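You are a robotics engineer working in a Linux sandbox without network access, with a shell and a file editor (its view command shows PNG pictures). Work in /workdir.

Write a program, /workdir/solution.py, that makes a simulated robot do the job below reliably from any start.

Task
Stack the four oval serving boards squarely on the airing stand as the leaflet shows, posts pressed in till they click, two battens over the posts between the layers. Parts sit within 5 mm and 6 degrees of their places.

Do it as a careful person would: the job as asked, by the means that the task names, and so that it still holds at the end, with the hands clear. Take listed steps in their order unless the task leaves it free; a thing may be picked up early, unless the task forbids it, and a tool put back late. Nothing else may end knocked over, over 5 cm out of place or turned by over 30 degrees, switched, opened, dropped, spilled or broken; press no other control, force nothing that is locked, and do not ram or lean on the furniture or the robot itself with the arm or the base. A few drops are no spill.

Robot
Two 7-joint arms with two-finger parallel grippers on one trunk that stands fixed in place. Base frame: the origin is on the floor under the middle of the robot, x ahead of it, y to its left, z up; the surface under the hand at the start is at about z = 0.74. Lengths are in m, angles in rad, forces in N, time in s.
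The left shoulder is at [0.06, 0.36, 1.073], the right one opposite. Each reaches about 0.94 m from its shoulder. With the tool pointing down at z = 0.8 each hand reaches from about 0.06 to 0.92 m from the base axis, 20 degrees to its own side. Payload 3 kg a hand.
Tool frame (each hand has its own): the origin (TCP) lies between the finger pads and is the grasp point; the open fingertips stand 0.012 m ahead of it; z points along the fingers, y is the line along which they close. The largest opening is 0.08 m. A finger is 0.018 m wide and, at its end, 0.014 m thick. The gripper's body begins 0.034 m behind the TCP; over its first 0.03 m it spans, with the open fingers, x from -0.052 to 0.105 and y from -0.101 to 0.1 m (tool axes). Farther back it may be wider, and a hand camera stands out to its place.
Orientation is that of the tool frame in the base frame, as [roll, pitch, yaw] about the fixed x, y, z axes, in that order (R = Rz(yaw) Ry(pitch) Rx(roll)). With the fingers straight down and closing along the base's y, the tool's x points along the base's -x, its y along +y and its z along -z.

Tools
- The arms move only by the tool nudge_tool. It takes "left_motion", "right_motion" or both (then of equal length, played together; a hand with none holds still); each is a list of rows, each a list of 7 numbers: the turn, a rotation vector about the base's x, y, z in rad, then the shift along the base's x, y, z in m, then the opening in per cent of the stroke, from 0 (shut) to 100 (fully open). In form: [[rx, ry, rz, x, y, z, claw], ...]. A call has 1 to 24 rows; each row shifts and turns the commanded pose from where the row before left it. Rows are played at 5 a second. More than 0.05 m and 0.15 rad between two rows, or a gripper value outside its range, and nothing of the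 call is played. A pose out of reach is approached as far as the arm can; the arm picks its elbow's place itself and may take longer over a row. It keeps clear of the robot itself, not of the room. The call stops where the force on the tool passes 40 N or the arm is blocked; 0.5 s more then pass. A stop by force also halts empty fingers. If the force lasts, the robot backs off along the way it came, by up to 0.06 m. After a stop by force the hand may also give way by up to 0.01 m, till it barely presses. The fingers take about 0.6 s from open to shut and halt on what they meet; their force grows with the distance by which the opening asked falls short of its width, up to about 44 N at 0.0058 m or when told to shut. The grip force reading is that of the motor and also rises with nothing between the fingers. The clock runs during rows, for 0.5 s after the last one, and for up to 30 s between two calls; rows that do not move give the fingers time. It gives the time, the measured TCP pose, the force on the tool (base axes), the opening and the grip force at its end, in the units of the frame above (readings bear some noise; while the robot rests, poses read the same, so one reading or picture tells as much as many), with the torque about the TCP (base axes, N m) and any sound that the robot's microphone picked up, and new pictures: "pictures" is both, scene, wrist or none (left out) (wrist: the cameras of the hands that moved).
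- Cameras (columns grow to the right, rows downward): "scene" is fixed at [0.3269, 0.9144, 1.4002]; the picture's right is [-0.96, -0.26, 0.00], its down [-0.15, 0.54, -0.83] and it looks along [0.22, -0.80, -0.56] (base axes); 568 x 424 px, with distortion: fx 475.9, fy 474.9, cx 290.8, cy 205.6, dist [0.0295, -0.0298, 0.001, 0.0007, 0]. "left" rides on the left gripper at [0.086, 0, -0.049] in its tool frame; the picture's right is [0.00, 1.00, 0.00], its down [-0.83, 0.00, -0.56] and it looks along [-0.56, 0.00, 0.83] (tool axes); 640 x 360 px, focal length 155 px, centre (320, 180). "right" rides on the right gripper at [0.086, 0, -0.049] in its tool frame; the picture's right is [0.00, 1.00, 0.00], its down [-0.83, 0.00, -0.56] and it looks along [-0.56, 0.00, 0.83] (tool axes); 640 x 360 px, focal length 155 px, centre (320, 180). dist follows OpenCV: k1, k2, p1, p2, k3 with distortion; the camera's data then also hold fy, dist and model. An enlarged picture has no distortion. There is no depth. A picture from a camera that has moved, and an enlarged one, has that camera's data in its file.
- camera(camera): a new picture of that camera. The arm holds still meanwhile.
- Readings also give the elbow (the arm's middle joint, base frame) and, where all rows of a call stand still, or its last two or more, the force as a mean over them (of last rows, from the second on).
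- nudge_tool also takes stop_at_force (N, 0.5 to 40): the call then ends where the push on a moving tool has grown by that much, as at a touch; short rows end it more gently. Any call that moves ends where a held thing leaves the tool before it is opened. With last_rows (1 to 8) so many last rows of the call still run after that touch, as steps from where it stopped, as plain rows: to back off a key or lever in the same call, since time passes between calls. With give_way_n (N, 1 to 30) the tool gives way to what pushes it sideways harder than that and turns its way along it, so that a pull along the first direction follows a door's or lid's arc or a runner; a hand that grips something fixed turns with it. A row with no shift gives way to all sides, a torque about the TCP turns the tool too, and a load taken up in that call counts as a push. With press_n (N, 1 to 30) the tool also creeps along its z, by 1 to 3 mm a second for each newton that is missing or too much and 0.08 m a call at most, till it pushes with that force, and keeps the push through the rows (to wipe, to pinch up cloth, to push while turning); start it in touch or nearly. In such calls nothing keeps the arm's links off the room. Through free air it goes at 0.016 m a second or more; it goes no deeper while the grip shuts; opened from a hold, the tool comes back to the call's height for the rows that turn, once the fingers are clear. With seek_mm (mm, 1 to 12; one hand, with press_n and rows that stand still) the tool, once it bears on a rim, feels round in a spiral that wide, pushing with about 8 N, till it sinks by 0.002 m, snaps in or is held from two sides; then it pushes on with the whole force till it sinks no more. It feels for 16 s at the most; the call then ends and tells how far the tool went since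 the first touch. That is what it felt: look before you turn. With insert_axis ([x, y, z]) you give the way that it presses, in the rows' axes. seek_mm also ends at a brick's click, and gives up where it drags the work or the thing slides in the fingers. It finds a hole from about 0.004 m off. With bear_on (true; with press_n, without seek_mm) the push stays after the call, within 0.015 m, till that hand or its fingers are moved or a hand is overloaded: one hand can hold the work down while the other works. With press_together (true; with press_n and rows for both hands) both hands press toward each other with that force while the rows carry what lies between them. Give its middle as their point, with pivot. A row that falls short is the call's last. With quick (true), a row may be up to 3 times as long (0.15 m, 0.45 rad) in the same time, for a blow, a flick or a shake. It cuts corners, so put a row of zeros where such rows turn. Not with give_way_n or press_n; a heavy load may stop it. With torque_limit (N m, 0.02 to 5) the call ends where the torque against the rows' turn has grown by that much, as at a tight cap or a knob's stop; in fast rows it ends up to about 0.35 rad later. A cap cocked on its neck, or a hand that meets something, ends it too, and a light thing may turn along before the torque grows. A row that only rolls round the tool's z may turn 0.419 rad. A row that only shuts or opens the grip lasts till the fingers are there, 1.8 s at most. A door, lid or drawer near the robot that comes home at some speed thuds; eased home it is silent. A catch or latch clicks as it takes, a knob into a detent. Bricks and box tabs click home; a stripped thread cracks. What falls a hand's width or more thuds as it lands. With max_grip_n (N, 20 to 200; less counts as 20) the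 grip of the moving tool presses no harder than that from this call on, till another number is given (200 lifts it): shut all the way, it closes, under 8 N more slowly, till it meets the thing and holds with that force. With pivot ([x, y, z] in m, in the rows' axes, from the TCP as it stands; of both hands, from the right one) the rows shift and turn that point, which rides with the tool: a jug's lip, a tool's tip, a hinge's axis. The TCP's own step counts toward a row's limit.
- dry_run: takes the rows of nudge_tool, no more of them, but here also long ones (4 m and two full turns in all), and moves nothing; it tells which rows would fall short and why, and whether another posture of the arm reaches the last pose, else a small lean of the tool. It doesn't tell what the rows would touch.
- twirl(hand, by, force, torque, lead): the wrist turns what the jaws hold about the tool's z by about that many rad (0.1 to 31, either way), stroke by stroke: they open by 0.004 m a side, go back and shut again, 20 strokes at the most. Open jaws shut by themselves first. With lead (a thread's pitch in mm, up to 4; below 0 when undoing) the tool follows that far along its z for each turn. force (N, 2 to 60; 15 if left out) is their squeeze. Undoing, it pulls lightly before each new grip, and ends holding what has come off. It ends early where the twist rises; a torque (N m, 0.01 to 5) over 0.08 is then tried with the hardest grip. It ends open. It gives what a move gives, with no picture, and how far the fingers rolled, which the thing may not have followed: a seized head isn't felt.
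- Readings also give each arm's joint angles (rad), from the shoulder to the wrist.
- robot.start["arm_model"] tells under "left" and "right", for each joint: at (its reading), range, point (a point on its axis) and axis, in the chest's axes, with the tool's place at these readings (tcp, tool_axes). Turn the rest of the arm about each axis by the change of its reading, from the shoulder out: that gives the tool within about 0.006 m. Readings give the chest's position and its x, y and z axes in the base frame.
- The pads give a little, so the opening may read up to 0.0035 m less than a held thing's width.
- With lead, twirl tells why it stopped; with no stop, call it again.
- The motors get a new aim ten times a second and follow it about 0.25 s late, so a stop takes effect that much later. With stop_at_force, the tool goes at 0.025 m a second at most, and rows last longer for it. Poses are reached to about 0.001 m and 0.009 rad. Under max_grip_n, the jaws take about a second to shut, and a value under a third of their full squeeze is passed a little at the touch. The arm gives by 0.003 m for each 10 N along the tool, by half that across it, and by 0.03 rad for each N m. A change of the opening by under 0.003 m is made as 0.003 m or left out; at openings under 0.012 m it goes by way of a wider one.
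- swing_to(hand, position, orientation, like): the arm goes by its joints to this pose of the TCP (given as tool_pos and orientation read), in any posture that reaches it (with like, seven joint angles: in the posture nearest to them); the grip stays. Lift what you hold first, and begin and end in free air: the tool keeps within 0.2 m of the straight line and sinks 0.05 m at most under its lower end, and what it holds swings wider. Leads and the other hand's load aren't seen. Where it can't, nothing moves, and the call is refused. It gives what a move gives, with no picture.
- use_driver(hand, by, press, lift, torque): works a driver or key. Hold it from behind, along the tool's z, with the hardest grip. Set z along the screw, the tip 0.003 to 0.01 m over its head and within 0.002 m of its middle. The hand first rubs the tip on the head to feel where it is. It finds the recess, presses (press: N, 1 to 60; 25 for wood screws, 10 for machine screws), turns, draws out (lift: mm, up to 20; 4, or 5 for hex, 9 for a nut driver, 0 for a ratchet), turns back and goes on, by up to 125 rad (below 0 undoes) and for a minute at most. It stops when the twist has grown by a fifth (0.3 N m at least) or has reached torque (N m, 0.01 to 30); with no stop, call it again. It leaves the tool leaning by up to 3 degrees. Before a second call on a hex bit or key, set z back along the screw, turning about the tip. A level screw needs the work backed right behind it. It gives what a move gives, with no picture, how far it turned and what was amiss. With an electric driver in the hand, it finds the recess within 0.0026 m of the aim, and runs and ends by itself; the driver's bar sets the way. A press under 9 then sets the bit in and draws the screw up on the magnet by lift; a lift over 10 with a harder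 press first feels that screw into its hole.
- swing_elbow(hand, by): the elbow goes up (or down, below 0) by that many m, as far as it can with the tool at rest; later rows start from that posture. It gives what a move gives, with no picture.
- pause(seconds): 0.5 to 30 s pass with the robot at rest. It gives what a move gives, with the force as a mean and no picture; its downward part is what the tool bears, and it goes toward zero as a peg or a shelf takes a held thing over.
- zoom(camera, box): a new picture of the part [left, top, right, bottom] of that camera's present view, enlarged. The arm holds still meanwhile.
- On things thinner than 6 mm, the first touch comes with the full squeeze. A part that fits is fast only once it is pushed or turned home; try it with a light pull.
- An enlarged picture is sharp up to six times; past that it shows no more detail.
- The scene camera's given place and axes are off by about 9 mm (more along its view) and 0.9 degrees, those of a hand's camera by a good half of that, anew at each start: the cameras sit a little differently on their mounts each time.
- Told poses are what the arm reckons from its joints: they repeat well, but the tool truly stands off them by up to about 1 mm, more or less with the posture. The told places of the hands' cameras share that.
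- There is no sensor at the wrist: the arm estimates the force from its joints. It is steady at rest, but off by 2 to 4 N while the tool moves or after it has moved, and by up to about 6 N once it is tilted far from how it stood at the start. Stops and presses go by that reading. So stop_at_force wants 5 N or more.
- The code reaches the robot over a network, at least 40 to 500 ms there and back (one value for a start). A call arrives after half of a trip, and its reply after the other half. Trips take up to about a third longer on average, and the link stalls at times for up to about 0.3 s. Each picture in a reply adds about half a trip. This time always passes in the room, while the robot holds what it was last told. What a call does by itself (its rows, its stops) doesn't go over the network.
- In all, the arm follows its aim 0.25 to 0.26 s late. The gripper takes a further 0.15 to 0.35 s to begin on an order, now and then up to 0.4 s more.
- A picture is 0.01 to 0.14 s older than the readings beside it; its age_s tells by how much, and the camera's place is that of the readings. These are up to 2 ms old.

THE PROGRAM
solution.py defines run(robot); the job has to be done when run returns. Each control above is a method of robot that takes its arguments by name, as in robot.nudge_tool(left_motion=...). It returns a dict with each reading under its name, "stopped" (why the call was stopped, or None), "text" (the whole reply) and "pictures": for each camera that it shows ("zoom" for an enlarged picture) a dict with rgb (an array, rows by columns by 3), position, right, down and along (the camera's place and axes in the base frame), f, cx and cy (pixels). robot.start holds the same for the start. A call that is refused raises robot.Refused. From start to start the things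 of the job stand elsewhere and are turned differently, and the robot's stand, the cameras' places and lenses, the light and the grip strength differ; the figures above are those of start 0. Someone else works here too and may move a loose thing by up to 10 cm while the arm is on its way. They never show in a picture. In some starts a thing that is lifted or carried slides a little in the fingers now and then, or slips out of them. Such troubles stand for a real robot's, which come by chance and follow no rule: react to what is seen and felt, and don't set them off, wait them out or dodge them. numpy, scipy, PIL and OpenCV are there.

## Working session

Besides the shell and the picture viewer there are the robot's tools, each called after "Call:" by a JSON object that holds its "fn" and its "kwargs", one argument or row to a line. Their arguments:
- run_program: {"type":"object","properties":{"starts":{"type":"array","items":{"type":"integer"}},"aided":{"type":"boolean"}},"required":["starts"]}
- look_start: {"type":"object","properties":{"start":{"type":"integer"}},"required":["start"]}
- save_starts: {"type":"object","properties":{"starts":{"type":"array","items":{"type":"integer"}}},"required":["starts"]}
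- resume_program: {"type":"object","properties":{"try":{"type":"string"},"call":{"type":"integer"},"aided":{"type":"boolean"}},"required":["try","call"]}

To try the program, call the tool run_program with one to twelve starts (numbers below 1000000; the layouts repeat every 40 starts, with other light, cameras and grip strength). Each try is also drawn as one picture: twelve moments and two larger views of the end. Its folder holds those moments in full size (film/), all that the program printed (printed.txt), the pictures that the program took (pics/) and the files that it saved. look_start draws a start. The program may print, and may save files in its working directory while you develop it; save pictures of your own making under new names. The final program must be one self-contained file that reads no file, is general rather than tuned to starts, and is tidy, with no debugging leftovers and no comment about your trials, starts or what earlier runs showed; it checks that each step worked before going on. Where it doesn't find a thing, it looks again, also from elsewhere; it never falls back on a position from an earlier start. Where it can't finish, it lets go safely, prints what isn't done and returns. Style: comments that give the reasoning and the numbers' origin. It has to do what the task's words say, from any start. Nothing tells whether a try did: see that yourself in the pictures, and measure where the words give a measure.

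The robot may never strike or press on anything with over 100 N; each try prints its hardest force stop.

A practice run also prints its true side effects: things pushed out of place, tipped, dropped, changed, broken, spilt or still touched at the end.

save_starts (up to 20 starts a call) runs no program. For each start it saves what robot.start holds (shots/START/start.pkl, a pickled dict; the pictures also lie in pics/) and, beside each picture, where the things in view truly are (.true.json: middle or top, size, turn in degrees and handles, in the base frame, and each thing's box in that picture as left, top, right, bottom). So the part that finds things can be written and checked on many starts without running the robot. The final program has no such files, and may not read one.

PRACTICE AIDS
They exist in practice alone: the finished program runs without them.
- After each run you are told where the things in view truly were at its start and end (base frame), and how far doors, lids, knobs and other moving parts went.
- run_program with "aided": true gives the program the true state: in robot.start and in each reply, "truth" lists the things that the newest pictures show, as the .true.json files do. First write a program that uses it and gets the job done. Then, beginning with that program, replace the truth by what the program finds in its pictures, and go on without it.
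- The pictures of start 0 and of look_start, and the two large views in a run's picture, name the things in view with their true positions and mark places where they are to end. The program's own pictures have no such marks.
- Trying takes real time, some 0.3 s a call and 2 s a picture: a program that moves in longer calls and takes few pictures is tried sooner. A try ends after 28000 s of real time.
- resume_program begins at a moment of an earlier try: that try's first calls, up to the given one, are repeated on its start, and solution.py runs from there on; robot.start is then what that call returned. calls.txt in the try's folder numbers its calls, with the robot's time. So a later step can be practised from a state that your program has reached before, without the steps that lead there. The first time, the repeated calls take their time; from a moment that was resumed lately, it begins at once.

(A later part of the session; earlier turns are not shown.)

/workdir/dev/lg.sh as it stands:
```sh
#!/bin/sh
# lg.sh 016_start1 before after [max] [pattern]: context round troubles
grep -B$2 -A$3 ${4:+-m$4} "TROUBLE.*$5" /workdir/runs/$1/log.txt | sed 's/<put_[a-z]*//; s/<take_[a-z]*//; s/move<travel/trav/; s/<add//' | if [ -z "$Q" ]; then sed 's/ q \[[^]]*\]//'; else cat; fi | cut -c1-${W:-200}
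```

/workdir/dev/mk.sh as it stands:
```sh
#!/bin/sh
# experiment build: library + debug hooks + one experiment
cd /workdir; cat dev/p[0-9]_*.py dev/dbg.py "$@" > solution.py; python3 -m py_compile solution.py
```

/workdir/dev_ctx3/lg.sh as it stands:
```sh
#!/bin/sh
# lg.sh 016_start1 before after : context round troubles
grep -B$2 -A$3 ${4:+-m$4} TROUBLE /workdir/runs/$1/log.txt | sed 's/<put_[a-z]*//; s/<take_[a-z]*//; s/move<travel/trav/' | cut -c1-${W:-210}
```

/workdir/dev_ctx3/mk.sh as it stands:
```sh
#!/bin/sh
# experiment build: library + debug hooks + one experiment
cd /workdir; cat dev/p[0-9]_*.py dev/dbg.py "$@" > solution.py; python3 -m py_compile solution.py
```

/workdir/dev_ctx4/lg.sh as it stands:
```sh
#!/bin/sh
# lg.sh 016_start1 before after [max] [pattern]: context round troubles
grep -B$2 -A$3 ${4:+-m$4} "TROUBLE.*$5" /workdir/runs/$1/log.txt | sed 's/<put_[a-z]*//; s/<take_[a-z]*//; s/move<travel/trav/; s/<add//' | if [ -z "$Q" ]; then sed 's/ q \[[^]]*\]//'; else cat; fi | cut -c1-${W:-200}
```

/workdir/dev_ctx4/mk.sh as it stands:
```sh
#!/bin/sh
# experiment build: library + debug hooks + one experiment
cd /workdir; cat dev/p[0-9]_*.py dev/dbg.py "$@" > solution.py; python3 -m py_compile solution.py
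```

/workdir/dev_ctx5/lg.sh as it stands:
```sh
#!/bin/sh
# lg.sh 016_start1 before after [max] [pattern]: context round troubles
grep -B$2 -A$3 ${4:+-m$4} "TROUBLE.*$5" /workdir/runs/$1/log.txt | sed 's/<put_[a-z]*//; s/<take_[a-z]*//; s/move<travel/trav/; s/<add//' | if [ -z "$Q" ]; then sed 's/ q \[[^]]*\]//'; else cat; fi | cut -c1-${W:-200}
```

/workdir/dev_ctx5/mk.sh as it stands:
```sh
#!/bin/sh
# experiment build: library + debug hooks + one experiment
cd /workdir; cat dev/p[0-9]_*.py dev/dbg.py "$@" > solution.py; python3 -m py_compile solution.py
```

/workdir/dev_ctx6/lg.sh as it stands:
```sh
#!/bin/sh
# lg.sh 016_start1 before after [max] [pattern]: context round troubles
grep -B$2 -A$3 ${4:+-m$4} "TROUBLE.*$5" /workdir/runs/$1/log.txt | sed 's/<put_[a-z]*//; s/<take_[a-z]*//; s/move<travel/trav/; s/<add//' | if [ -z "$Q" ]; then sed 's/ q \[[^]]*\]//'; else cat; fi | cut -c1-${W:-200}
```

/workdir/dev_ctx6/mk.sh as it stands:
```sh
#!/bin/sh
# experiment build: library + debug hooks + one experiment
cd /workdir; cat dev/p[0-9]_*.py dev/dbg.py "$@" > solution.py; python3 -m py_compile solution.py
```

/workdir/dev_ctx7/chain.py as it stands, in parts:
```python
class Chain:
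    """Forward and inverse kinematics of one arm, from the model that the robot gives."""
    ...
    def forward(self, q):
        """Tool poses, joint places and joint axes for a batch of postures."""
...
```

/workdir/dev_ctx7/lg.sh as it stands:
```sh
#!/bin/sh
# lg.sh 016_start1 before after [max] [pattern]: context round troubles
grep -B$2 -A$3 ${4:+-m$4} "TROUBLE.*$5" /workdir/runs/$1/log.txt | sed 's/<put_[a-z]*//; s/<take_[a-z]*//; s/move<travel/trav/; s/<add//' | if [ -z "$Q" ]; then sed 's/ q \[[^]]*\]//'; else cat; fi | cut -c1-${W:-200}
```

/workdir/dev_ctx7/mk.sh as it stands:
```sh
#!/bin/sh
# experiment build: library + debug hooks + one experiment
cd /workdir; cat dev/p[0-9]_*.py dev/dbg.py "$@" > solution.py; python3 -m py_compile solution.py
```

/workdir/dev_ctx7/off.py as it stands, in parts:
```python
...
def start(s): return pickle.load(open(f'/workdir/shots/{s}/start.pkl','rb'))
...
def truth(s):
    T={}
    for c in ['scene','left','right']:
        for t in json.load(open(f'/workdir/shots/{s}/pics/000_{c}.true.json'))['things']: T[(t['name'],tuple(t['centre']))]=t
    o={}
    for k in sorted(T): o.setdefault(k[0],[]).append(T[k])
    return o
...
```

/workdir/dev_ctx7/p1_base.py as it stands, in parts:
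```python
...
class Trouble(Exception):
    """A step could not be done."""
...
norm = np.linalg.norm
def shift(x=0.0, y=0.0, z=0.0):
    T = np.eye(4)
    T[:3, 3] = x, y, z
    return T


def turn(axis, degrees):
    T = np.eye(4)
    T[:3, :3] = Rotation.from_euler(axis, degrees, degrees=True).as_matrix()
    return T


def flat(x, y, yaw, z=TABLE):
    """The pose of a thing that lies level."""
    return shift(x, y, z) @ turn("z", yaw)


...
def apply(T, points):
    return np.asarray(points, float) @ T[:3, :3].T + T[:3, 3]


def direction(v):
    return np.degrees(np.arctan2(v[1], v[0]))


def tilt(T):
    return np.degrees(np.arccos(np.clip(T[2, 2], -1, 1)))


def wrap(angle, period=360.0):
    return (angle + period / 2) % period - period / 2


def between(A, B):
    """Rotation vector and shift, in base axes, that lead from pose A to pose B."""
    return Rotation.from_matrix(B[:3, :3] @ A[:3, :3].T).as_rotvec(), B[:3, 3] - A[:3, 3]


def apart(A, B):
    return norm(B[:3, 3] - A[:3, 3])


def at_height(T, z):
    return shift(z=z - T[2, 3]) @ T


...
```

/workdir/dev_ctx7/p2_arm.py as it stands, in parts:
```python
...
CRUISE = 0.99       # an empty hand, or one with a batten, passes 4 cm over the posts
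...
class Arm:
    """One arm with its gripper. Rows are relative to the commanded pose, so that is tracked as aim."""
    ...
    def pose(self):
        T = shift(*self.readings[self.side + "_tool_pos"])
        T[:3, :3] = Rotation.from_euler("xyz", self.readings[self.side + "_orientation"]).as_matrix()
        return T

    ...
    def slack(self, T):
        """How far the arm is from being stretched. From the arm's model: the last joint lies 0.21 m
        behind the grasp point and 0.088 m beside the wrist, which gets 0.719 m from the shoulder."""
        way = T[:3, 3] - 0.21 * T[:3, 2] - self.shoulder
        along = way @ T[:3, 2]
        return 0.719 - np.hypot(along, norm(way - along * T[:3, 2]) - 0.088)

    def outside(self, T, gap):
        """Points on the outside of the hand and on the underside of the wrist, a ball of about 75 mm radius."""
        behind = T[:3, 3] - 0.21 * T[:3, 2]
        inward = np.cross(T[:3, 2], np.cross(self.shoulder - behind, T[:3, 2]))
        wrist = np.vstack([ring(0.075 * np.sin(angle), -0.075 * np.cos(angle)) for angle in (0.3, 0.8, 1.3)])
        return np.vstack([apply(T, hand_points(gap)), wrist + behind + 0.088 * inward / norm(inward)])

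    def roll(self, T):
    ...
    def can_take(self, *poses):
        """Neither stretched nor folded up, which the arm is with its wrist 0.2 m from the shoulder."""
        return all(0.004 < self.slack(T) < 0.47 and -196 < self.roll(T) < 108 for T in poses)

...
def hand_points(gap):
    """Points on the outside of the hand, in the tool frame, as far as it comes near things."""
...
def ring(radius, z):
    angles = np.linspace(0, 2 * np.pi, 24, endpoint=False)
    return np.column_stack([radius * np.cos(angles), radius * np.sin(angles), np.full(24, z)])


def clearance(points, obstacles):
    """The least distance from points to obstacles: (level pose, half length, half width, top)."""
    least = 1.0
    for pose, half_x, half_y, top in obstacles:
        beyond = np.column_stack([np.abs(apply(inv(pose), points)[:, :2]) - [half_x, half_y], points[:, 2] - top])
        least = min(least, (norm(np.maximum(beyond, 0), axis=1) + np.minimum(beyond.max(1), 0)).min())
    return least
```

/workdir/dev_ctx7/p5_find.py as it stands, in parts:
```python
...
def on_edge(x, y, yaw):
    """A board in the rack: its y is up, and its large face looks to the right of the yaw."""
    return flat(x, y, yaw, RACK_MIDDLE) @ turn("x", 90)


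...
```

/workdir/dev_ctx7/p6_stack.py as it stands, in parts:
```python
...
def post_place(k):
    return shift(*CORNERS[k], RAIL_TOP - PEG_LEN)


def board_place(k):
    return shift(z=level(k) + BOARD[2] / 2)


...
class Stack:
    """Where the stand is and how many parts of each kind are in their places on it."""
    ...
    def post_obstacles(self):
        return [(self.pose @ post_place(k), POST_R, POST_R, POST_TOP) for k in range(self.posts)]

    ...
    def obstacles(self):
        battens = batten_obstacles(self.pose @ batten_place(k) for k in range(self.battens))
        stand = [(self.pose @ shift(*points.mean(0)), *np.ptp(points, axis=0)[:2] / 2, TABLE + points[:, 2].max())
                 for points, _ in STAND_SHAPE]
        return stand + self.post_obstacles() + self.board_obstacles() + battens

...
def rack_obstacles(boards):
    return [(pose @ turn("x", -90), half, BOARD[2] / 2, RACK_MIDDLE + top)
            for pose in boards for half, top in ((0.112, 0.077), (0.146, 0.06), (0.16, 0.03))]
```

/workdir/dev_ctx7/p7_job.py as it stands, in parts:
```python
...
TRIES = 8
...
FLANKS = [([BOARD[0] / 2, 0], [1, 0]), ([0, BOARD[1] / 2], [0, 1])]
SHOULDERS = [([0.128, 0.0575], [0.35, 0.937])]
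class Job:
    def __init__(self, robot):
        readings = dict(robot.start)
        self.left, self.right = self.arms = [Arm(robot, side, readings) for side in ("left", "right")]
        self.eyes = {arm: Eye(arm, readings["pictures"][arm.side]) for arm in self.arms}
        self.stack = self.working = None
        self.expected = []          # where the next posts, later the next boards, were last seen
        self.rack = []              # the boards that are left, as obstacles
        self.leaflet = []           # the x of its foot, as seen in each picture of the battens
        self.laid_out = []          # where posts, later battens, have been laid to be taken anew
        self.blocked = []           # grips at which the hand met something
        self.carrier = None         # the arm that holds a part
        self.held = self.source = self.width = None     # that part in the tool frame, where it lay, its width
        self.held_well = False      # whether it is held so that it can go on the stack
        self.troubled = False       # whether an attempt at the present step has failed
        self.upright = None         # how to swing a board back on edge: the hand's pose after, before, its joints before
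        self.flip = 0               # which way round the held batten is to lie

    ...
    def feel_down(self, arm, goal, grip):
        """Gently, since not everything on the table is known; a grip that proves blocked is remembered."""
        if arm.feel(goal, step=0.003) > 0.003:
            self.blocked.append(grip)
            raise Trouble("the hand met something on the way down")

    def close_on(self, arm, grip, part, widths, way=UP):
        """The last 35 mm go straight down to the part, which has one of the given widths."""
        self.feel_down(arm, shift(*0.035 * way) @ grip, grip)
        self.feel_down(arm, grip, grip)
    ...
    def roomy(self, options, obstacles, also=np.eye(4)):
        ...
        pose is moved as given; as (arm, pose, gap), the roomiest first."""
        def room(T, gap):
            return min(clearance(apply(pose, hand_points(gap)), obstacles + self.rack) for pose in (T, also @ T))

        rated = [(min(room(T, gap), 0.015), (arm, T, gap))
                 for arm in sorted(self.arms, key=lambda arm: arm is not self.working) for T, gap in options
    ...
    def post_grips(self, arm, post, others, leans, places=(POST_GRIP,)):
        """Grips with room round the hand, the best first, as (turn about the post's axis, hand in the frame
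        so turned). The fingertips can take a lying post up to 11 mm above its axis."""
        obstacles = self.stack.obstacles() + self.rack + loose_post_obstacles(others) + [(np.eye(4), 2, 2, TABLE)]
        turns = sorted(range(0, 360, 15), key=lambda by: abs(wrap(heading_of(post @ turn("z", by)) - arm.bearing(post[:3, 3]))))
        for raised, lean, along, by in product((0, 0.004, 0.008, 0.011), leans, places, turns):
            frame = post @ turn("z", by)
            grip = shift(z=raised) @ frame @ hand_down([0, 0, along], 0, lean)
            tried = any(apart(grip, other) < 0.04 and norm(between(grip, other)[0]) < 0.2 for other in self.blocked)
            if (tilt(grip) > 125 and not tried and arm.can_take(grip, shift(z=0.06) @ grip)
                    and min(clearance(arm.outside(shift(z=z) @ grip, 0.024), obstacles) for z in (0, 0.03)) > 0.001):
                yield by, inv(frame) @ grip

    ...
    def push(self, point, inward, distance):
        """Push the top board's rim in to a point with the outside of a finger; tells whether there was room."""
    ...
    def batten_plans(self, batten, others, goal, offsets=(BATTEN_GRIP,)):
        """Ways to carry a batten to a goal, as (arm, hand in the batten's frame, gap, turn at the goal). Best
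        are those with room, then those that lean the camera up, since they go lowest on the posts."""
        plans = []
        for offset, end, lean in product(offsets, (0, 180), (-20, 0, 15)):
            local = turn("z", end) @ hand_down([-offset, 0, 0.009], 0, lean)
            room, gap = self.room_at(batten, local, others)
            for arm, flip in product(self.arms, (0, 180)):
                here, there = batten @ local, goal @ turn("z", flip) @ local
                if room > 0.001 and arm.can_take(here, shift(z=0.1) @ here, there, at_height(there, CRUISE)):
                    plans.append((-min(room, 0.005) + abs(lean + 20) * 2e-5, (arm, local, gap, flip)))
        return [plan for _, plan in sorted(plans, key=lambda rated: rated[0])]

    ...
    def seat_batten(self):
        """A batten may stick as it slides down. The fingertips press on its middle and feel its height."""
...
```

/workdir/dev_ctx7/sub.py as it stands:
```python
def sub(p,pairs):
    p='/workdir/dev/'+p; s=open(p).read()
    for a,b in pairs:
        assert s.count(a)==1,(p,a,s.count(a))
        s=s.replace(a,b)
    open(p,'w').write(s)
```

```bash
cd /workdir && W=200 sh dev/lg.sh 029_start33 0 90 1 | grep -v "fit_batten<find_battens\|STEP" | head -40;  grep -n "leant\|hardest press" runs/02[1-9]_start*/log.txt | grep leant | cut -d: -f1 | uniq -c
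```

```text
TROUBLE the hand met something on the way down feel_down<close_on<lift_batten
322.1 l 22 feel<recover 15 p [0.5171, -0.0488, 0.9894] F [-1.1, -0.4, 0.2] op 0.04 
323.3 l 3 park<recover p [0.5169, -0.0489, 1.0898] F [0.4, 1.0, 0.0] op 0.04 
325.7 l SWING park<recover p [0.3791, 0.5406, 1.1205] miss 1.2 op 0.04 
331.1 r 24 trav<go_over p [0.5567, 0.0561, 1.0354] F [-0.1, -0.5, -0.7] op 0.08 
332.8 r 6 trav<go_over p [0.5958, 0.1855, 1.0161] F [0.0, -0.9, -0.9] op 0.08 
   LOOK 49 right tidy_a_batten zoom 1.4
   FIT 62 [49] fit<refit<tidy_a_batten share 0.81 d [0.2 0.8 0. ] [ 0.  0. -0.] at [0.6578 0.2004 0.74  ] -99.5
   FIT 63 [49] fit<refit<tidy_a_batten share 0.56 d [-0.   0.2  0. ] [0. 0. 0.] at [0.658  0.2004 0.74  ] -99.5
338.5 r 24 trav<look_round p [0.6376, 0.063, 1.052] F [-0.1, 0.2, -0.3] op 0.08 
341.8 r 14 trav<look_round p [0.6611, -0.0057, 1.0705] F [-1.1, -0.7, -0.6] op 0.08 
   LOOK 50 right look_round<tidy_a_batten zoom 1.5
345.4 r 14 trav<look_round p [0.6336, -0.0631, 1.0706] F [0.5, 0.5, 0.7] op 0.08 
   LOOK 51 right look_round<tidy_a_batten zoom 1.6
349.1 r 14 trav<look_round p [0.6865, -0.0993, 1.0709] F [-0.4, 0.8, -0.5] op 0.08 
   LOOK 52 right look_round<tidy_a_batten zoom 1.6
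352.7 r 14 trav<look_round p [0.7306, -0.0535, 1.0703] F [0.0, -0.5, -0.4] op 0.08 
   LOOK 53 right look_round<tidy_a_batten zoom 1.6
358.7 r 24 trav<go_over p [0.6873, -0.0977, 1.0678] F [-0.2, 0.4, 0.0] op 0.08 
361.2 r 10 trav<go_over p [0.6708, -0.1144, 1.0677] F [-1.2, 0.0, -0.7] op 0.08 
362.0 r 1 trav<go_over p [0.6672, -0.1119, 1.0658] F [-0.3, 1.0, -0.3] op 0.08 
   LOOK 54 right look_for_battens zoom 1.4
363.2 r 1 park<use<lift_batten p [0.6668, -0.1124, 1.0891] F [-0.7, 0.0, -0.6] op 0.08 
365.8 r SWING park<use<lift_batten p [0.3795, -0.5403, 1.1198] miss 0.6 op 0.08 
370.3 l 20 trav<lift_batten p [0.4831, 0.0185, 0.8188] F [0.3, 0.8, 0.7] op 0.04 
   LOOK 55 left look_again<lift_batten zoom 1.0
   FIT 93 [55] fit_batten<<genexpr><look_again share 1.00 d [1.3 0.1 0. ] [ 0.  0. -0.] at [ 0.4849 -0.0274  0.75  ] -88.6
   FIT 94 [55] fit_batten<<genexpr><look_again share 0.53 d [ 1.3 -2.6  0. ] [ 0.  0. -0.] at [ 0.4821 -0.0275  0.75  ] -88.6
372.9 l 9 feel<feel_down<close_on 7 p [0.4835, 0.0183, 0.7935] F [0.7, 0.7, -0.3] op 0.04 
375.9 l 12 feel<feel_down<close_on 7 p [0.4829, 0.0183, 0.7583] F [0.9, -0.1, 0.6] op 0.04 
377.2 l 2 grip<close_on<lift_batten p [0.4832, 0.0182, 0.7586] F [1.1, -0.4, 0.3] op 0.0253 
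379.4 l 8 move<lift_batten p [0.4833, 0.0184, 0.8245] F [-1.3, -1.2, 0.0] op 0.0253 
   LOOK 56 left see_batten zoom 1.0
   FIT 95 [56] see_held<see_batten share 1.00 d [ 0.6 -0.9 -0.5] [-0.   0.6  0.2] at [0.4824 0.0178 0.824 ] -88.4
383.6 l 17 trav p [0.6422, 0.248, 1.0051] F [-0.7, -1.1, 0.0] op 0.0253 
   LOOK 57 left see_batten<put_batten zoom 1.0
   FIT 96 [57] see_held<see_batten share 0.90 d [-0.7  0.5  1.2] [-0.   1.3 -0. ] at [0.6416 0.2486 1.0063] -9.9
   FIT 97 [57] fit<refit share 0.71 d [ 0.6 -0.4  0. ] [ 0.   0.  -0.1] at [0.6575 0.1999 0.74  ] -99.6
   FIT 98 [57] fit<refit share 0.52 d [-0.  0.  0.] [0. 0. 0.] at [0.6576 0.1999 0.74  ] -99.6
385.5 l 5 move<put_batten p [0.6263, 0.293, 0.9518] F [-1.0, -1.1, 0.0] op 0.0253 
      4 runs/024_start29/log.txt
     15 runs/029_start2/log.txt
```

```bash
cd /workdir && cat dev/off.py dev/chain.py dev/t15.py; grep -n "leant" runs/029_start2/log.txt | head -3 | cut -c1-260; grep -n "leant" runs/024_start29/log.txt | head -3 | cut -c1-260
```

```text
import pickle,glob,json,sys,time,types
for _p in sorted(glob.glob('/workdir/dev/p[0-9]_*.py')): exec(compile(open(_p).read(),_p,'exec'))
from PIL import Image
np.set_printoptions(precision=4,suppress=True,linewidth=200)
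def load(f):
    v=View.__new__(View); v.fingers=[]; d=pickle.load(open(f,'rb')); d.pop('tones',0); d.pop('balanced',0); v.__dict__.update(d); v.size=np.array([640,360]); return v
def draw(v,shape,k=1,gamma=1):
    im=cv2.resize((255*(v.rgb/255.)**gamma).astype(np.uint8),None,fx=k,fy=k,interpolation=cv2.INTER_CUBIC)
    P,N,C=outline(v,shape+v.fingers)
    for u in v.project(P): cv2.circle(im,tuple(np.round((u+.5)*k-.5).astype(int)),0 if k==1 else 1,(0,255,0),-1)
    return im
def show(ims,n,f='/tmp/a.png'):
    H=max(i.shape[0] for i in ims); W=max(i.shape[1] for i in ims)
    m=np.zeros((H*((len(ims)+n-1)//n),W*n,3),np.uint8)
    for k,i in enumerate(ims): m[k//n*H:k//n*H+i.shape[0],k%n*W:k%n*W+i.shape[1]]=i if i.ndim==3 else i[...,None]
    Image.fromarray(m).save(f)
def start(s): return pickle.load(open(f'/workdir/shots/{s}/start.pkl','rb'))
def start_view(s,side):
    S=start(s); e=Eye(Arm(None,side,S),S['pictures'][side]); v=View(S['pictures'][side],e); e.learn_grey(v); return v
def truth(s):
    T={}
    for c in ['scene','left','right']:
        for t in json.load(open(f'/workdir/shots/{s}/pics/000_{c}.true.json'))['things']: T[(t['name'],tuple(t['centre']))]=t
    o={}
    for k in sorted(T): o.setdefault(k[0],[]).append(T[k])
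    return o
exec(open('/workdir/dev/chain.py').read())
def rundir(n): return glob.glob("/workdir/runs/%03d_start%s" % (int(str(n).split(".")[0]), (str(n).split(".")+["*"])[1]))[0]
def view(n,k):
    v=load(f'{rundir(n)}/v{k:03d}.pkl'); v.rgb=np.asarray(Image.open(f'{rundir(n)}/v{k:03d}.png')); return v
def fits(n): return pickle.load(open(rundir(n)+'/fits.pkl','rb'))
def fit_image(n,f,which=-1):
    v=view(n,f['views'][which]); return draw(v,placed(f['pose'],f['shape'])+hiders(f['in_front']),gamma=.8)
class Chain:
    """Forward and inverse kinematics of one arm, from the model that the robot gives."""

    def __init__(self, model, chest):
        self.rest = np.array(model["at"])
        self.low, self.high = np.array(model["range"]).T
        self.points = apply(chest, model["point"])
        axes = np.array(model["axis"]) @ chest[:3, :3].T
        self.axes = axes / np.linalg.norm(axes, axis=1, keepdims=True)
        tool = shift(*model["tcp"])
        tool[:3, :3] = Rotation.from_matrix(np.array(model["tool_axes"]).T).as_matrix()
        self.tool = chest @ tool

    def forward(self, q):
        """Tool poses, joint places and joint axes for a batch of postures."""
        T = np.tile(np.eye(4), (len(q), 1, 1))
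        points, axes = [], []
        for j, (point, axis) in enumerate(zip(self.points, self.axes)):
            points.append(T[:, :3, :3] @ point + T[:, :3, 3])
            axes.append(T[:, :3, :3] @ axis)
            step = np.tile(np.eye(4), (len(q), 1, 1))
            step[:, :3, :3] = Rotation.from_rotvec(np.outer(q[:, j] - self.rest[j], axis)).as_matrix()
            step[:, :3, 3] = point - step[:, :3, :3] @ point
            T = T @ step
        return T @ self.tool, np.stack(points, 1), np.stack(axes, 1)

    def solve(self, goal, seeds, margin=0.06, rounds=60):
        """Those postures, found from the seeds, that reach the goal clear of the joints' limits."""
        q = np.array(seeds, float)
        for _ in range(rounds):
            T, points, axes = self.forward(q)
            error = np.hstack([goal[:3, 3] - T[:, :3, 3], 0.3 * Rotation.from_matrix(
                goal[:3, :3] @ T[:, :3, :3].transpose(0, 2, 1)).as_rotvec()])
            reached = np.linalg.norm(error, axis=1) < 3e-4
            if reached.all():
                break
            J = np.concatenate([np.cross(axes, T[:, None, :3, 3] - points), 0.3 * axes], 2)
            step = (J @ np.linalg.solve(J.transpose(0, 2, 1) @ J + 2e-4 * np.eye(6), error[..., None]))[..., 0]
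            step /= np.maximum(1, np.abs(step).max(1, keepdims=True) / 0.3)
            q = np.clip(q + step, self.low + margin, self.high - margin)
        return q[reached]


exec(open('/workdir/dev/off.py').read())
class Stop(Exception): pass
def job_for(s):
    job=Job(types.SimpleNamespace(start=start(s)))
    def lift(arm,b,local,gap): job.got=(arm.side,)
    def put(spot):
        job.got+=(spot[:2,3].round(2).tolist(),); job.width=BATTEN[2]
    job.lift_batten=lift; job.put_down=put
    job.use=lambda arm:(arm,None)
    def tr(*a,**k): raise Stop()
    for arm in job.arms: arm.travel=tr
    return job
def attempt(job,b,others):
    try: return job.lay_out_batten(b,others) and 'x'
    except Stop: return f"{job.got[0][0]}{job.got[1]}"
    except Trouble as e: return 'NOTIP'+str(job.got)
if sys.argv[1]=='fallen':
  seen=set()
  for n,s,lying,found in pickle.load(open('/tmp/found.pkl','rb')):
    S=int(n.split('.')[1]); job=job_for(S)
    job.stack=st=Stack(s['stack'][0]); st.posts,st.boards,st.battens=s['stack'][1:]
    job.rack=rack_obstacles(sorted([on_edge(*t['centre'][:2],t['yaw']) for t in truth(S)['oval serving board']],key=lambda p:p[0,3])[st.boards:])
    for k,b in enumerate(found):
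        key=(n,*b[:2,3].round(2))
        if key in seen: continue
        seen.add(key)
        print(n,s['views'][0],b[:3,3].round(2),'%4.0f %2.0f'%(direction(b[:,0]),tilt(b)),attempt(job,b,lying+found[:k]+found[k+1:]))
else:
  for S in range(40):
    T=truth(S); job=job_for(S); st=T['airing stand'][0]; pose=flat(*st['centre'][:2],st['yaw'])
    job.stack=st=Stack(pose @ turn("z", 180 * (abs(wrap(direction(pose[:, 1]) - 40)) > 90))); st.posts=4
    boards=sorted([on_edge(*t['centre'][:2],t['yaw']) for t in T['oval serving board']],key=lambda p:p[0,3])
    B=sorted([flat(*t['centre'][:2],t['yaw']+90,.75) for t in T['spacer batten']],key=lambda p:p[0,3])
    out=[]
    for k in range(6):
        st.boards=k//2+1; st.battens=k; job.rack=rack_obstacles(boards[st.boards:])
        job.leaflet=[B[5][0,3]+.038]; job.laid_out=[]; b=B[k]
        raked=not job.batten_plans(b,B[k+1:],st.pose@batten_place(k)) and job.leaflet[0]-b[0,3]<.085
        if raked: b=shift(x=-.055)@b; out.append('R')
        direct=bool(job.batten_plans(b,B[k+1:],st.pose@batten_place(k)))
        r=attempt(job,b,B[k+1:])
        out.append('.' if direct and r and r[0]!='N' else f"{k}:{'D' if direct else '!'}{r}")
    if out!=['.']*5+['R','.']: print(S,*out)
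718:617.4 l 12 feel<feel_down<close_on 7 p [0.763, 0.016, 0.7874] F [-2.5, -1.6, 0.3] op 0.0396 q [0.3, 1.1, 0.2, 1.2, -0.6, 0.7, -2.0] ['the left forearm leant on something, up to 45 N', 'hardest press of base, trunk or arm so far: 45 N', 'stops so far: 1', '
719:619.1 l 6 feel<feel_down<close_on 7 p [0.7649, 0.0142, 0.7883] F [-3.9, -2.3, -0.4] op 0.0396 q [0.3, 1.1, 0.2, 1.2, -0.6, 0.7, -2.0] ['the left forearm leant on something, up to 46 N', 'hardest press of base, trunk or arm so far: 46 N', 'stops so far: 2',
721:628.4 l 21 feel<recover 15 p [0.7647, 0.0142, 0.9878] F [-4.3, -2.4, 1.2] op 0.0396 q [0.3, 0.8, 0.3, 1.2, -0.5, 1.0, -2.1] ['the left forearm leant on something, up to 8 N', 'hardest press of base, trunk or arm so far: 46 N', 'stops so far: 2']
251:229.3 l 12 feel<close_on<lift_post 7 p [0.856, 0.2485, 0.7769] F [3.0, -1.2, 2.1] op 0.0298 q [-0.3, 1.3, 0.6, 1.0, -0.0, 0.9, 1.2] ['the left wrist leant on something, up to 21 N', 'stops so far: 1', 'stopped in row 7 (left hand): the arm was blocked; the
252:231.1 l 6 feel<close_on<lift_post 7 p [0.8626, 0.2494, 0.7734] F [0.6, -3.0, -0.2] op 0.0298 q [-0.3, 1.4, 0.6, 0.9, -0.0, 0.9, 1.2] ['the left wrist leant on something, up to 30 N', 'stops so far: 2', 'stopped in row 6 (left hand): the arm was blocked; th
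253:233.0 l 5 feel<close_on<lift_post 7 p [0.8647, 0.2495, 0.7714] F [-1.2, -3.1, 0.3] op 0.0298 q [-0.3, 1.4, 0.6, 0.9, -0.0, 0.9, 1.2] ['the left wrist leant on something, up to 34 N', 'hardest press of base, trunk or arm so far: 32 N', 'stops so far: 3', 's
```

```bash
cd /workdir && cat > /tmp/fk.py <<'E'
exec(open('/workdir/dev/off.py').read())
S=start(2)
chest=shift(*S['chest position']); chest[:3,:3]=np.array(S['chest axes']).T
c=Chain(S['arm_model']['left'],chest)
T,P,A=c.forward(np.array([[0.3, 1.1, 0.2, 1.2, -0.6, 0.7, -2.0]]))
print(T[0]); print(P[0]); print(A[0])
st=Stack(flat(.589,.163,74)); st.posts=4
print([ (st.pose@post_place(k))[:2,3] for k in range(4)])
arm=Arm(None,'left',S)
T=T[0]; T[:3,3]=[0.763, 0.016, 0.7874]
print(clearance(arm.outside(T,.04),st.obstacles()), arm.slack(T))
E
python3 /tmp/fk.py
```

```text
[[ 0.9015  0.3284  0.282   0.7807]
 [ 0.3136 -0.9445  0.0976  0.0444]
 [ 0.2984  0.0004 -0.9544  0.7691]
 [ 0.      0.      0.      1.    ]]
[[0.0598 0.36   1.0729]
 [0.0598 0.36   1.0729]
 [0.3289 0.2768 1.2162]
 [0.359  0.2504 1.1441]
 [0.663  0.0882 0.9556]
 [0.663  0.0882 0.9556]
 [0.7525 0.0346 0.8645]]
[[ 0.      0.     -1.    ]
 [ 0.2952  0.9554  0.    ]
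 [-0.8515  0.2631 -0.4535]
 [ 0.3754  0.9098 -0.1772]
 [-0.6497  0.3946  0.6497]
 [ 0.683   0.6782  0.2712]
 [-0.282  -0.0976  0.9544]]
[array([0.6487, 0.0575]), array([0.6956, 0.2209]), array([0.4824, 0.1051]), array([0.5293, 0.2685])]
-0.00537846389045426 0.05756342582538443
```

```bash
cd /workdir && for d in runs/0[12][0-9]_start*; do [ -f $d/log.txt ] && awk -v d=$(basename $d) '/^STEP/{s=$0} /held thing left/{print d, s, $1, $2, $3, $4, $6,$7,$8}' $d/log.txt; done; grep -l "slid" runs/0[12]*/log.txt | while read f; do awk -v d=$(basename $(dirname $f)) '/^STEP/{s=$0} /TROUBLE.*slid/{print d, s, $0}' $f; done
```

```text
017_start1 STEP batten 3 563.0 r 24 move<travel<put_batten [0.6619, -0.1928, 0.9896]
017_start28 STEP post 3 121.0 l 7 move<travel<look_for_posts [0.7103, 0.1573, 1.031]
021_start11 STEP post 1 50.7 l 12 move<travel<put_post [0.8375, 0.2031, 1.0495]
021_start15 STEP post 4 131.8 l 7 move<travel<put_post [0.7731, 0.013, 0.9793]
021_start6 STEP batten 2 421.5 r 8 move<lift_batten<take_batten [0.53, -0.1648, 0.8024]
022_start21 STEP batten 5 695.6 r 17 move<travel<put_batten [0.7303, -0.1438, 0.9919]
022_start25 STEP batten 1 314.8 l 8 move<lift_batten<take_batten [0.4696, -0.112, 0.8256]
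023_start39 STEP stand 65.8 l 3 move<<module><_run_code [0.7386, 0.1289, 1.028]
024_start31 STEP post 1 54.9 l 3 move<lift_post<take_post [0.7723, 0.2588, 0.9194]
026_start26 STEP batten 3 568.0 r 8 move<lift_batten<take_batten [0.6388, -0.2524, 0.8057]
026_start29 STEP batten 4 552.3 r 8 move<lift_batten<take_batten [0.6854, -0.2241, 0.8207]
026_start29 STEP batten 4 585.2 r 17 move<travel<put_batten [0.6698, -0.2025, 0.9918]
026_start31 STEP batten 4 686.2 r 8 move<lift_batten<take_batten [0.6751, -0.1683, 0.8247]
026_start39 STEP batten 2 378.4 r 21 move<travel<put_batten [0.5712, -0.0857, 0.9911]
026_start4 STEP batten 3 587.5 l 14 move<travel<put_batten [0.5614, 0.1017, 1.0014]
027_start12 STEP squaring board 1 634.7 r 8 move<lift_batten<take_batten [0.6015, -0.2458, 0.8115]
027_start28 STEP squaring board 2 609.0 r 7 move<<module><_run_code [0.7254, -0.1632, 0.8416]
028_start2 STEP post 2 83.1 l 3 move<lift_post<take_post [0.7799, 0.1804, 0.9175]
029_start2 STEP batten 2 985.7 r 21 move<travel<put_batten [0.3983, -0.0266, 0.9969]
017_start1 STEP post 1 TROUBLE a post has slid in the fingers take_post<add
017_start15 STEP board 1 TROUBLE a board has slid in the fingers check_board<take_board<add
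017_start15 STEP board 1 TROUBLE a board has slid in the fingers check_board<take_board<add
017_start15 STEP board 1 TROUBLE a board has slid in the fingers check_board<take_board<add
017_start15 STEP board 1 TROUBLE a board has slid in the fingers check_board<take_board<add
017_start15 STEP board 1 TROUBLE a board has slid in the fingers check_board<take_board<add
017_start15 STEP board 1 TROUBLE a board has slid in the fingers check_board<take_board<add
017_start2 STEP post 2 TROUBLE a post has slid in the fingers take_post<add
017_start28 STEP post 3 TROUBLE a post has slid in the fingers take_post<add
021_start3 STEP board 4 TROUBLE a board has slid in the fingers check_board<take_board<add
021_start3 STEP board 4 TROUBLE a board has slid in the fingers check_board<take_board<add
022_start25 STEP board 2 TROUBLE a board has slid in the fingers see_board<take_board<add
022_start25 STEP board 2 TROUBLE a board has slid in the fingers see_board<take_board<add
023_start28 STEP stand TROUBLE a post has slid in the fingers take_post<<module><_run_code
023_start8 STEP stand TROUBLE a post has slid in the fingers take_post<<module><_run_code
023_start8 STEP stand TROUBLE a post has slid in the fingers take_post<<module><_run_code
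026_start32 STEP post 3 TROUBLE a post has slid in the fingers lift_post<take_post<add
```

```bash
cd /workdir && cat dev/sub.py && python3 - <<'E'
exec(open('/workdir/dev/sub.py').read())
sub('p7_job.py',[
('''            raise Trouble("the hand met something on the way down")
''','''            raise Trouble("the hand met something on the way down")

    def is_blocked(self, grip):
        return any(apart(grip, other) < 0.04 and norm(between(grip, other)[0]) < 0.2 for other in self.blocked)
'''),
('''            tried = any(apart(grip, other) < 0.04 and norm(between(grip, other)[0]) < 0.2 for other in self.blocked)
            if (tilt(grip) > 125 and not tried and arm.can_take''','''            if (tilt(grip) > 125 and not self.is_blocked(grip) and arm.can_take'''),
('''        def room(T, gap):
            return min(clearance(apply(pose, hand_points(gap)), obstacles + self.rack) for pose in (T, also @ T))

        rated = [(min(room(T, gap), 0.015), (arm, T, gap))''','''        def room(arm, T, gap):
            return min(clearance(arm.outside(pose, gap), obstacles + self.rack) for pose in (T, also @ T))

        rated = [(min(room(arm, T, gap), 0.015), (arm, T, gap))'''),
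('''                if room > 0.001 and arm.can_take(here, shift(z=0.1) @ here, there, at_height(there, CRUISE)):
''','''                if (room > 0.001 and arm.can_take(here, shift(z=0.1) @ here, there, at_height(there, CRUISE))
                        and clearance(arm.wrist(here), tall) > 0.01 and not self.is_blocked(here)):
'''),
('''        plans = []
        for offset, end, lean''','''        plans, tall = [], self.stack.post_obstacles() + self.rack
        for offset, end, lean'''),
('''        self.troubled = False
        for _ in range(TRIES):''','''        self.troubled, self.blocked = False, []
        for _ in range(TRIES):'''),
])
sub('p2_arm.py',[
('''    def outside(self, T, gap):
        """Points on the outside of the hand and on the underside of the wrist, a ball of about 75 mm radius."""
''','''    def wrist(self, T):
        """Points on the underside of the wrist, a ball of about 75 mm radius."""
'''),
('''        wrist = np.vstack([ring(0.075 * np.sin(angle), -0.075 * np.cos(angle)) for angle in (0.3, 0.8, 1.3)])
        return np.vstack([apply(T, hand_points(gap)), wrist + behind + 0.088 * inward / norm(inward)])
''','''        ball = np.vstack([ring(0.075 * np.sin(angle), -0.075 * np.cos(angle)) for angle in (0.3, 0.8, 1.3)])
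        return ball + behind + 0.088 * inward / norm(inward)

    def outside(self, T, gap):
        return np.vstack([apply(T, hand_points(gap)), self.wrist(T)])
''')])
E
time python3 dev/t15.py all
```

```text
def sub(p,pairs):
    p='/workdir/dev/'+p; s=open(p).read()
    for a,b in pairs:
        assert s.count(a)==1,(p,a,s.count(a))
        s=s.replace(a,b)
    open(p,'w').write(s)
2 . . 2:!l[0.38, 0.0] . 4:!r[0.38, 0.0] R .
8 . . . . 4:!r[0.38, 0.0] R .
11 . . 2:!r[0.38, 0.0] . . R .
14 . . 2:!l[0.38, 0.0] . . R .
20 . . . . 4:!r[0.38, 0.0] R .
24 . . . . 4:!r[0.38, 0.0] R .
28 . . . 3:!r[0.38, 0.0] . R 5:!r[0.38, 0.0]
31 . . 2:!l[0.38, 0.0] . . R .
32 . . . . 4:!r[0.38, 0.0] R .
33 . . 2:!l[0.38, 0.0] . 4:!r[0.38, 0.0] R 5:!r[0.38, 0.0]
35 . . . . R . R 5:!r[0.38, 0.0]
real	2m42.983s
user	2m42.684s
sys	0m0.138s
```

```bash
cd /workdir && cat > dev/t16.py <<'E'
exec(open('/workdir/dev/off.py').read())
class Stop(Exception): pass
def run_all(label):
  res={}
  for S in range(40):
    job=Job(types.SimpleNamespace(start=start(S)))
    job.use=lambda arm:(arm,None)
    def tr(*a,**k): raise Stop()
    for arm in job.arms: arm.travel=tr
    T=truth(S); st=T['airing stand'][0]; pose=flat(*st['centre'][:2],st['yaw'])
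    job.stack=st=Stack(pose @ turn("z", 180 * (abs(wrap(direction(pose[:, 1]) - 40)) > 90))); st.posts=4
    boards=sorted([on_edge(*t['centre'][:2],t['yaw']) for t in T['oval serving board']],key=lambda p:p[0,3])
    out=''
    for layer in (0,1,3):
        st.boards=layer+1; st.battens=2*layer; job.rack=rack_obstacles(boards[st.boards:])
        place=st.pose@board_place(layer)
        for point,o in FLANKS+SHOULDERS:
            for signs in product((1,-1),repeat=2):
                if any(s<0 and p==0 for s,p in zip(signs,point)): continue
                pt=np.array([*np.multiply(point,signs),.008]); ou=np.array([*np.multiply(o,signs),0])
                try: job.push(apply(place,pt),-place[:3,:3]@ou,.004); out+='X'
                except Stop: out+='.'
        if layer<3:
          for k in (1,2):
            st.battens=2*layer+k
            try: job.seat_batten()
            except Stop: out+='s'
            except Trouble: out+='S'
        out+=' '
    res[S]=out
  return res
new=run_all('new')
Arm.outside=lambda self,T,gap: apply(T,hand_points(gap))
old=run_all('old')
for S in range(40):
    if new[S]!=old[S] or 'X' in new[S] or 'S' in new[S]: print(S,old[S],'|',new[S])
E
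time python3 dev/t16.py
```

```text
0 .X......ss .X......ss ........  | .X......ss .X......ss ........ 
1 ..X.....ss ........ss ........  | ..X.....ss ........ss ........ 
5 ......X.ss ........ss ........  | ......X.ss ........ss ........ 
6 .X....XXss .X....X.ss ........  | .X....XXss .X....X.ss ........ 
8 ......X.ss ......X.ss ........  | ......X.ss ......X.ss ........ 
9 .X.....Xss .X......ss ........  | .X.....Xss .X......ss ........ 
11 .X....XXss .X....X.ss ........  | .X....XXss .X....X.ss ........ 
13 .X....X.ss ......X.ss ........  | .X....X.ss ......X.ss ........ 
14 .X......ss ........ss ........  | .X......ss ........ss ........ 
15 ......X.ss ......X.ss ........  | ......X.ss ......X.ss ........ 
16 ......X.ss ........ss ........  | ......X.ss ........ss ........ 
18 ......X.ss ......X.ss ........  | ......X.ss ......X.ss ........ 
19 ......X.ss ......X.ss ........  | ......X.ss ......X.ss ........ 
20 ......X.ss ........ss ........  | ......X.ss ........ss ........ 
21 ......X.ss ......X.ss ........  | ......X.ss ......X.ss ........ 
22 ......X.ss ......X.ss ........  | ......X.ss ......X.ss ........ 
23 .X....XXss .X....X.ss ........  | .X....XXss .X....X.ss ........ 
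24 .X.....Xss ........ss ........  | .X.....Xss ........ss ........ 
25 .X......ss ........ss ........  | .X......ss ........ss ........ 
26 .X....X.ss ......X.ss ........  | .X....X.ss ......X.ss ........ 
27 .X....X.ss ......X.ss ........  | .X....X.ss ......X.ss ........ 
29 .X....X.ss ......X.ss ........  | .X....X.ss ......X.ss ........ 
30 .X......ss ........ss ........  | .X......ss ........ss ........ 
31 .X....X.ss ......X.ss ........  | .X....X.ss ......X.ss ........ 
32 ......X.ss ......X.ss ........  | ......X.ss ......X.ss ........ 
33 .X......ss ........ss ........  | .X......ss ........ss ........ 
34 .X.....Xss .X......ss ........  | .X.....Xss .X......ss ........ 
35 ......X.ss ........ss ........  | ......X.ss ........ss ........ 
36 .X......ss ........ss ........  | .X......ss ........ss ........ 
37 ......X.ss ......X.ss ........  | ......X.ss ......X.ss ........ 
38 ......X.ss ......X.ss ........  | ......X.ss ......X.ss ........ 
39 ......X.ss ......X.ss ........  | ......X.ss ......X.ss ........ 
real	1m38.728s
user	1m38.495s
sys	0m0.135s
```

```bash
cd /workdir && sh dev/mk.sh && ls runs/029_start2 | grep -v "^v[0-9]"
```

```text
calls.txt
film
film.png
fits.pkl
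log.txt
pics
printed.txt
solution.py
```

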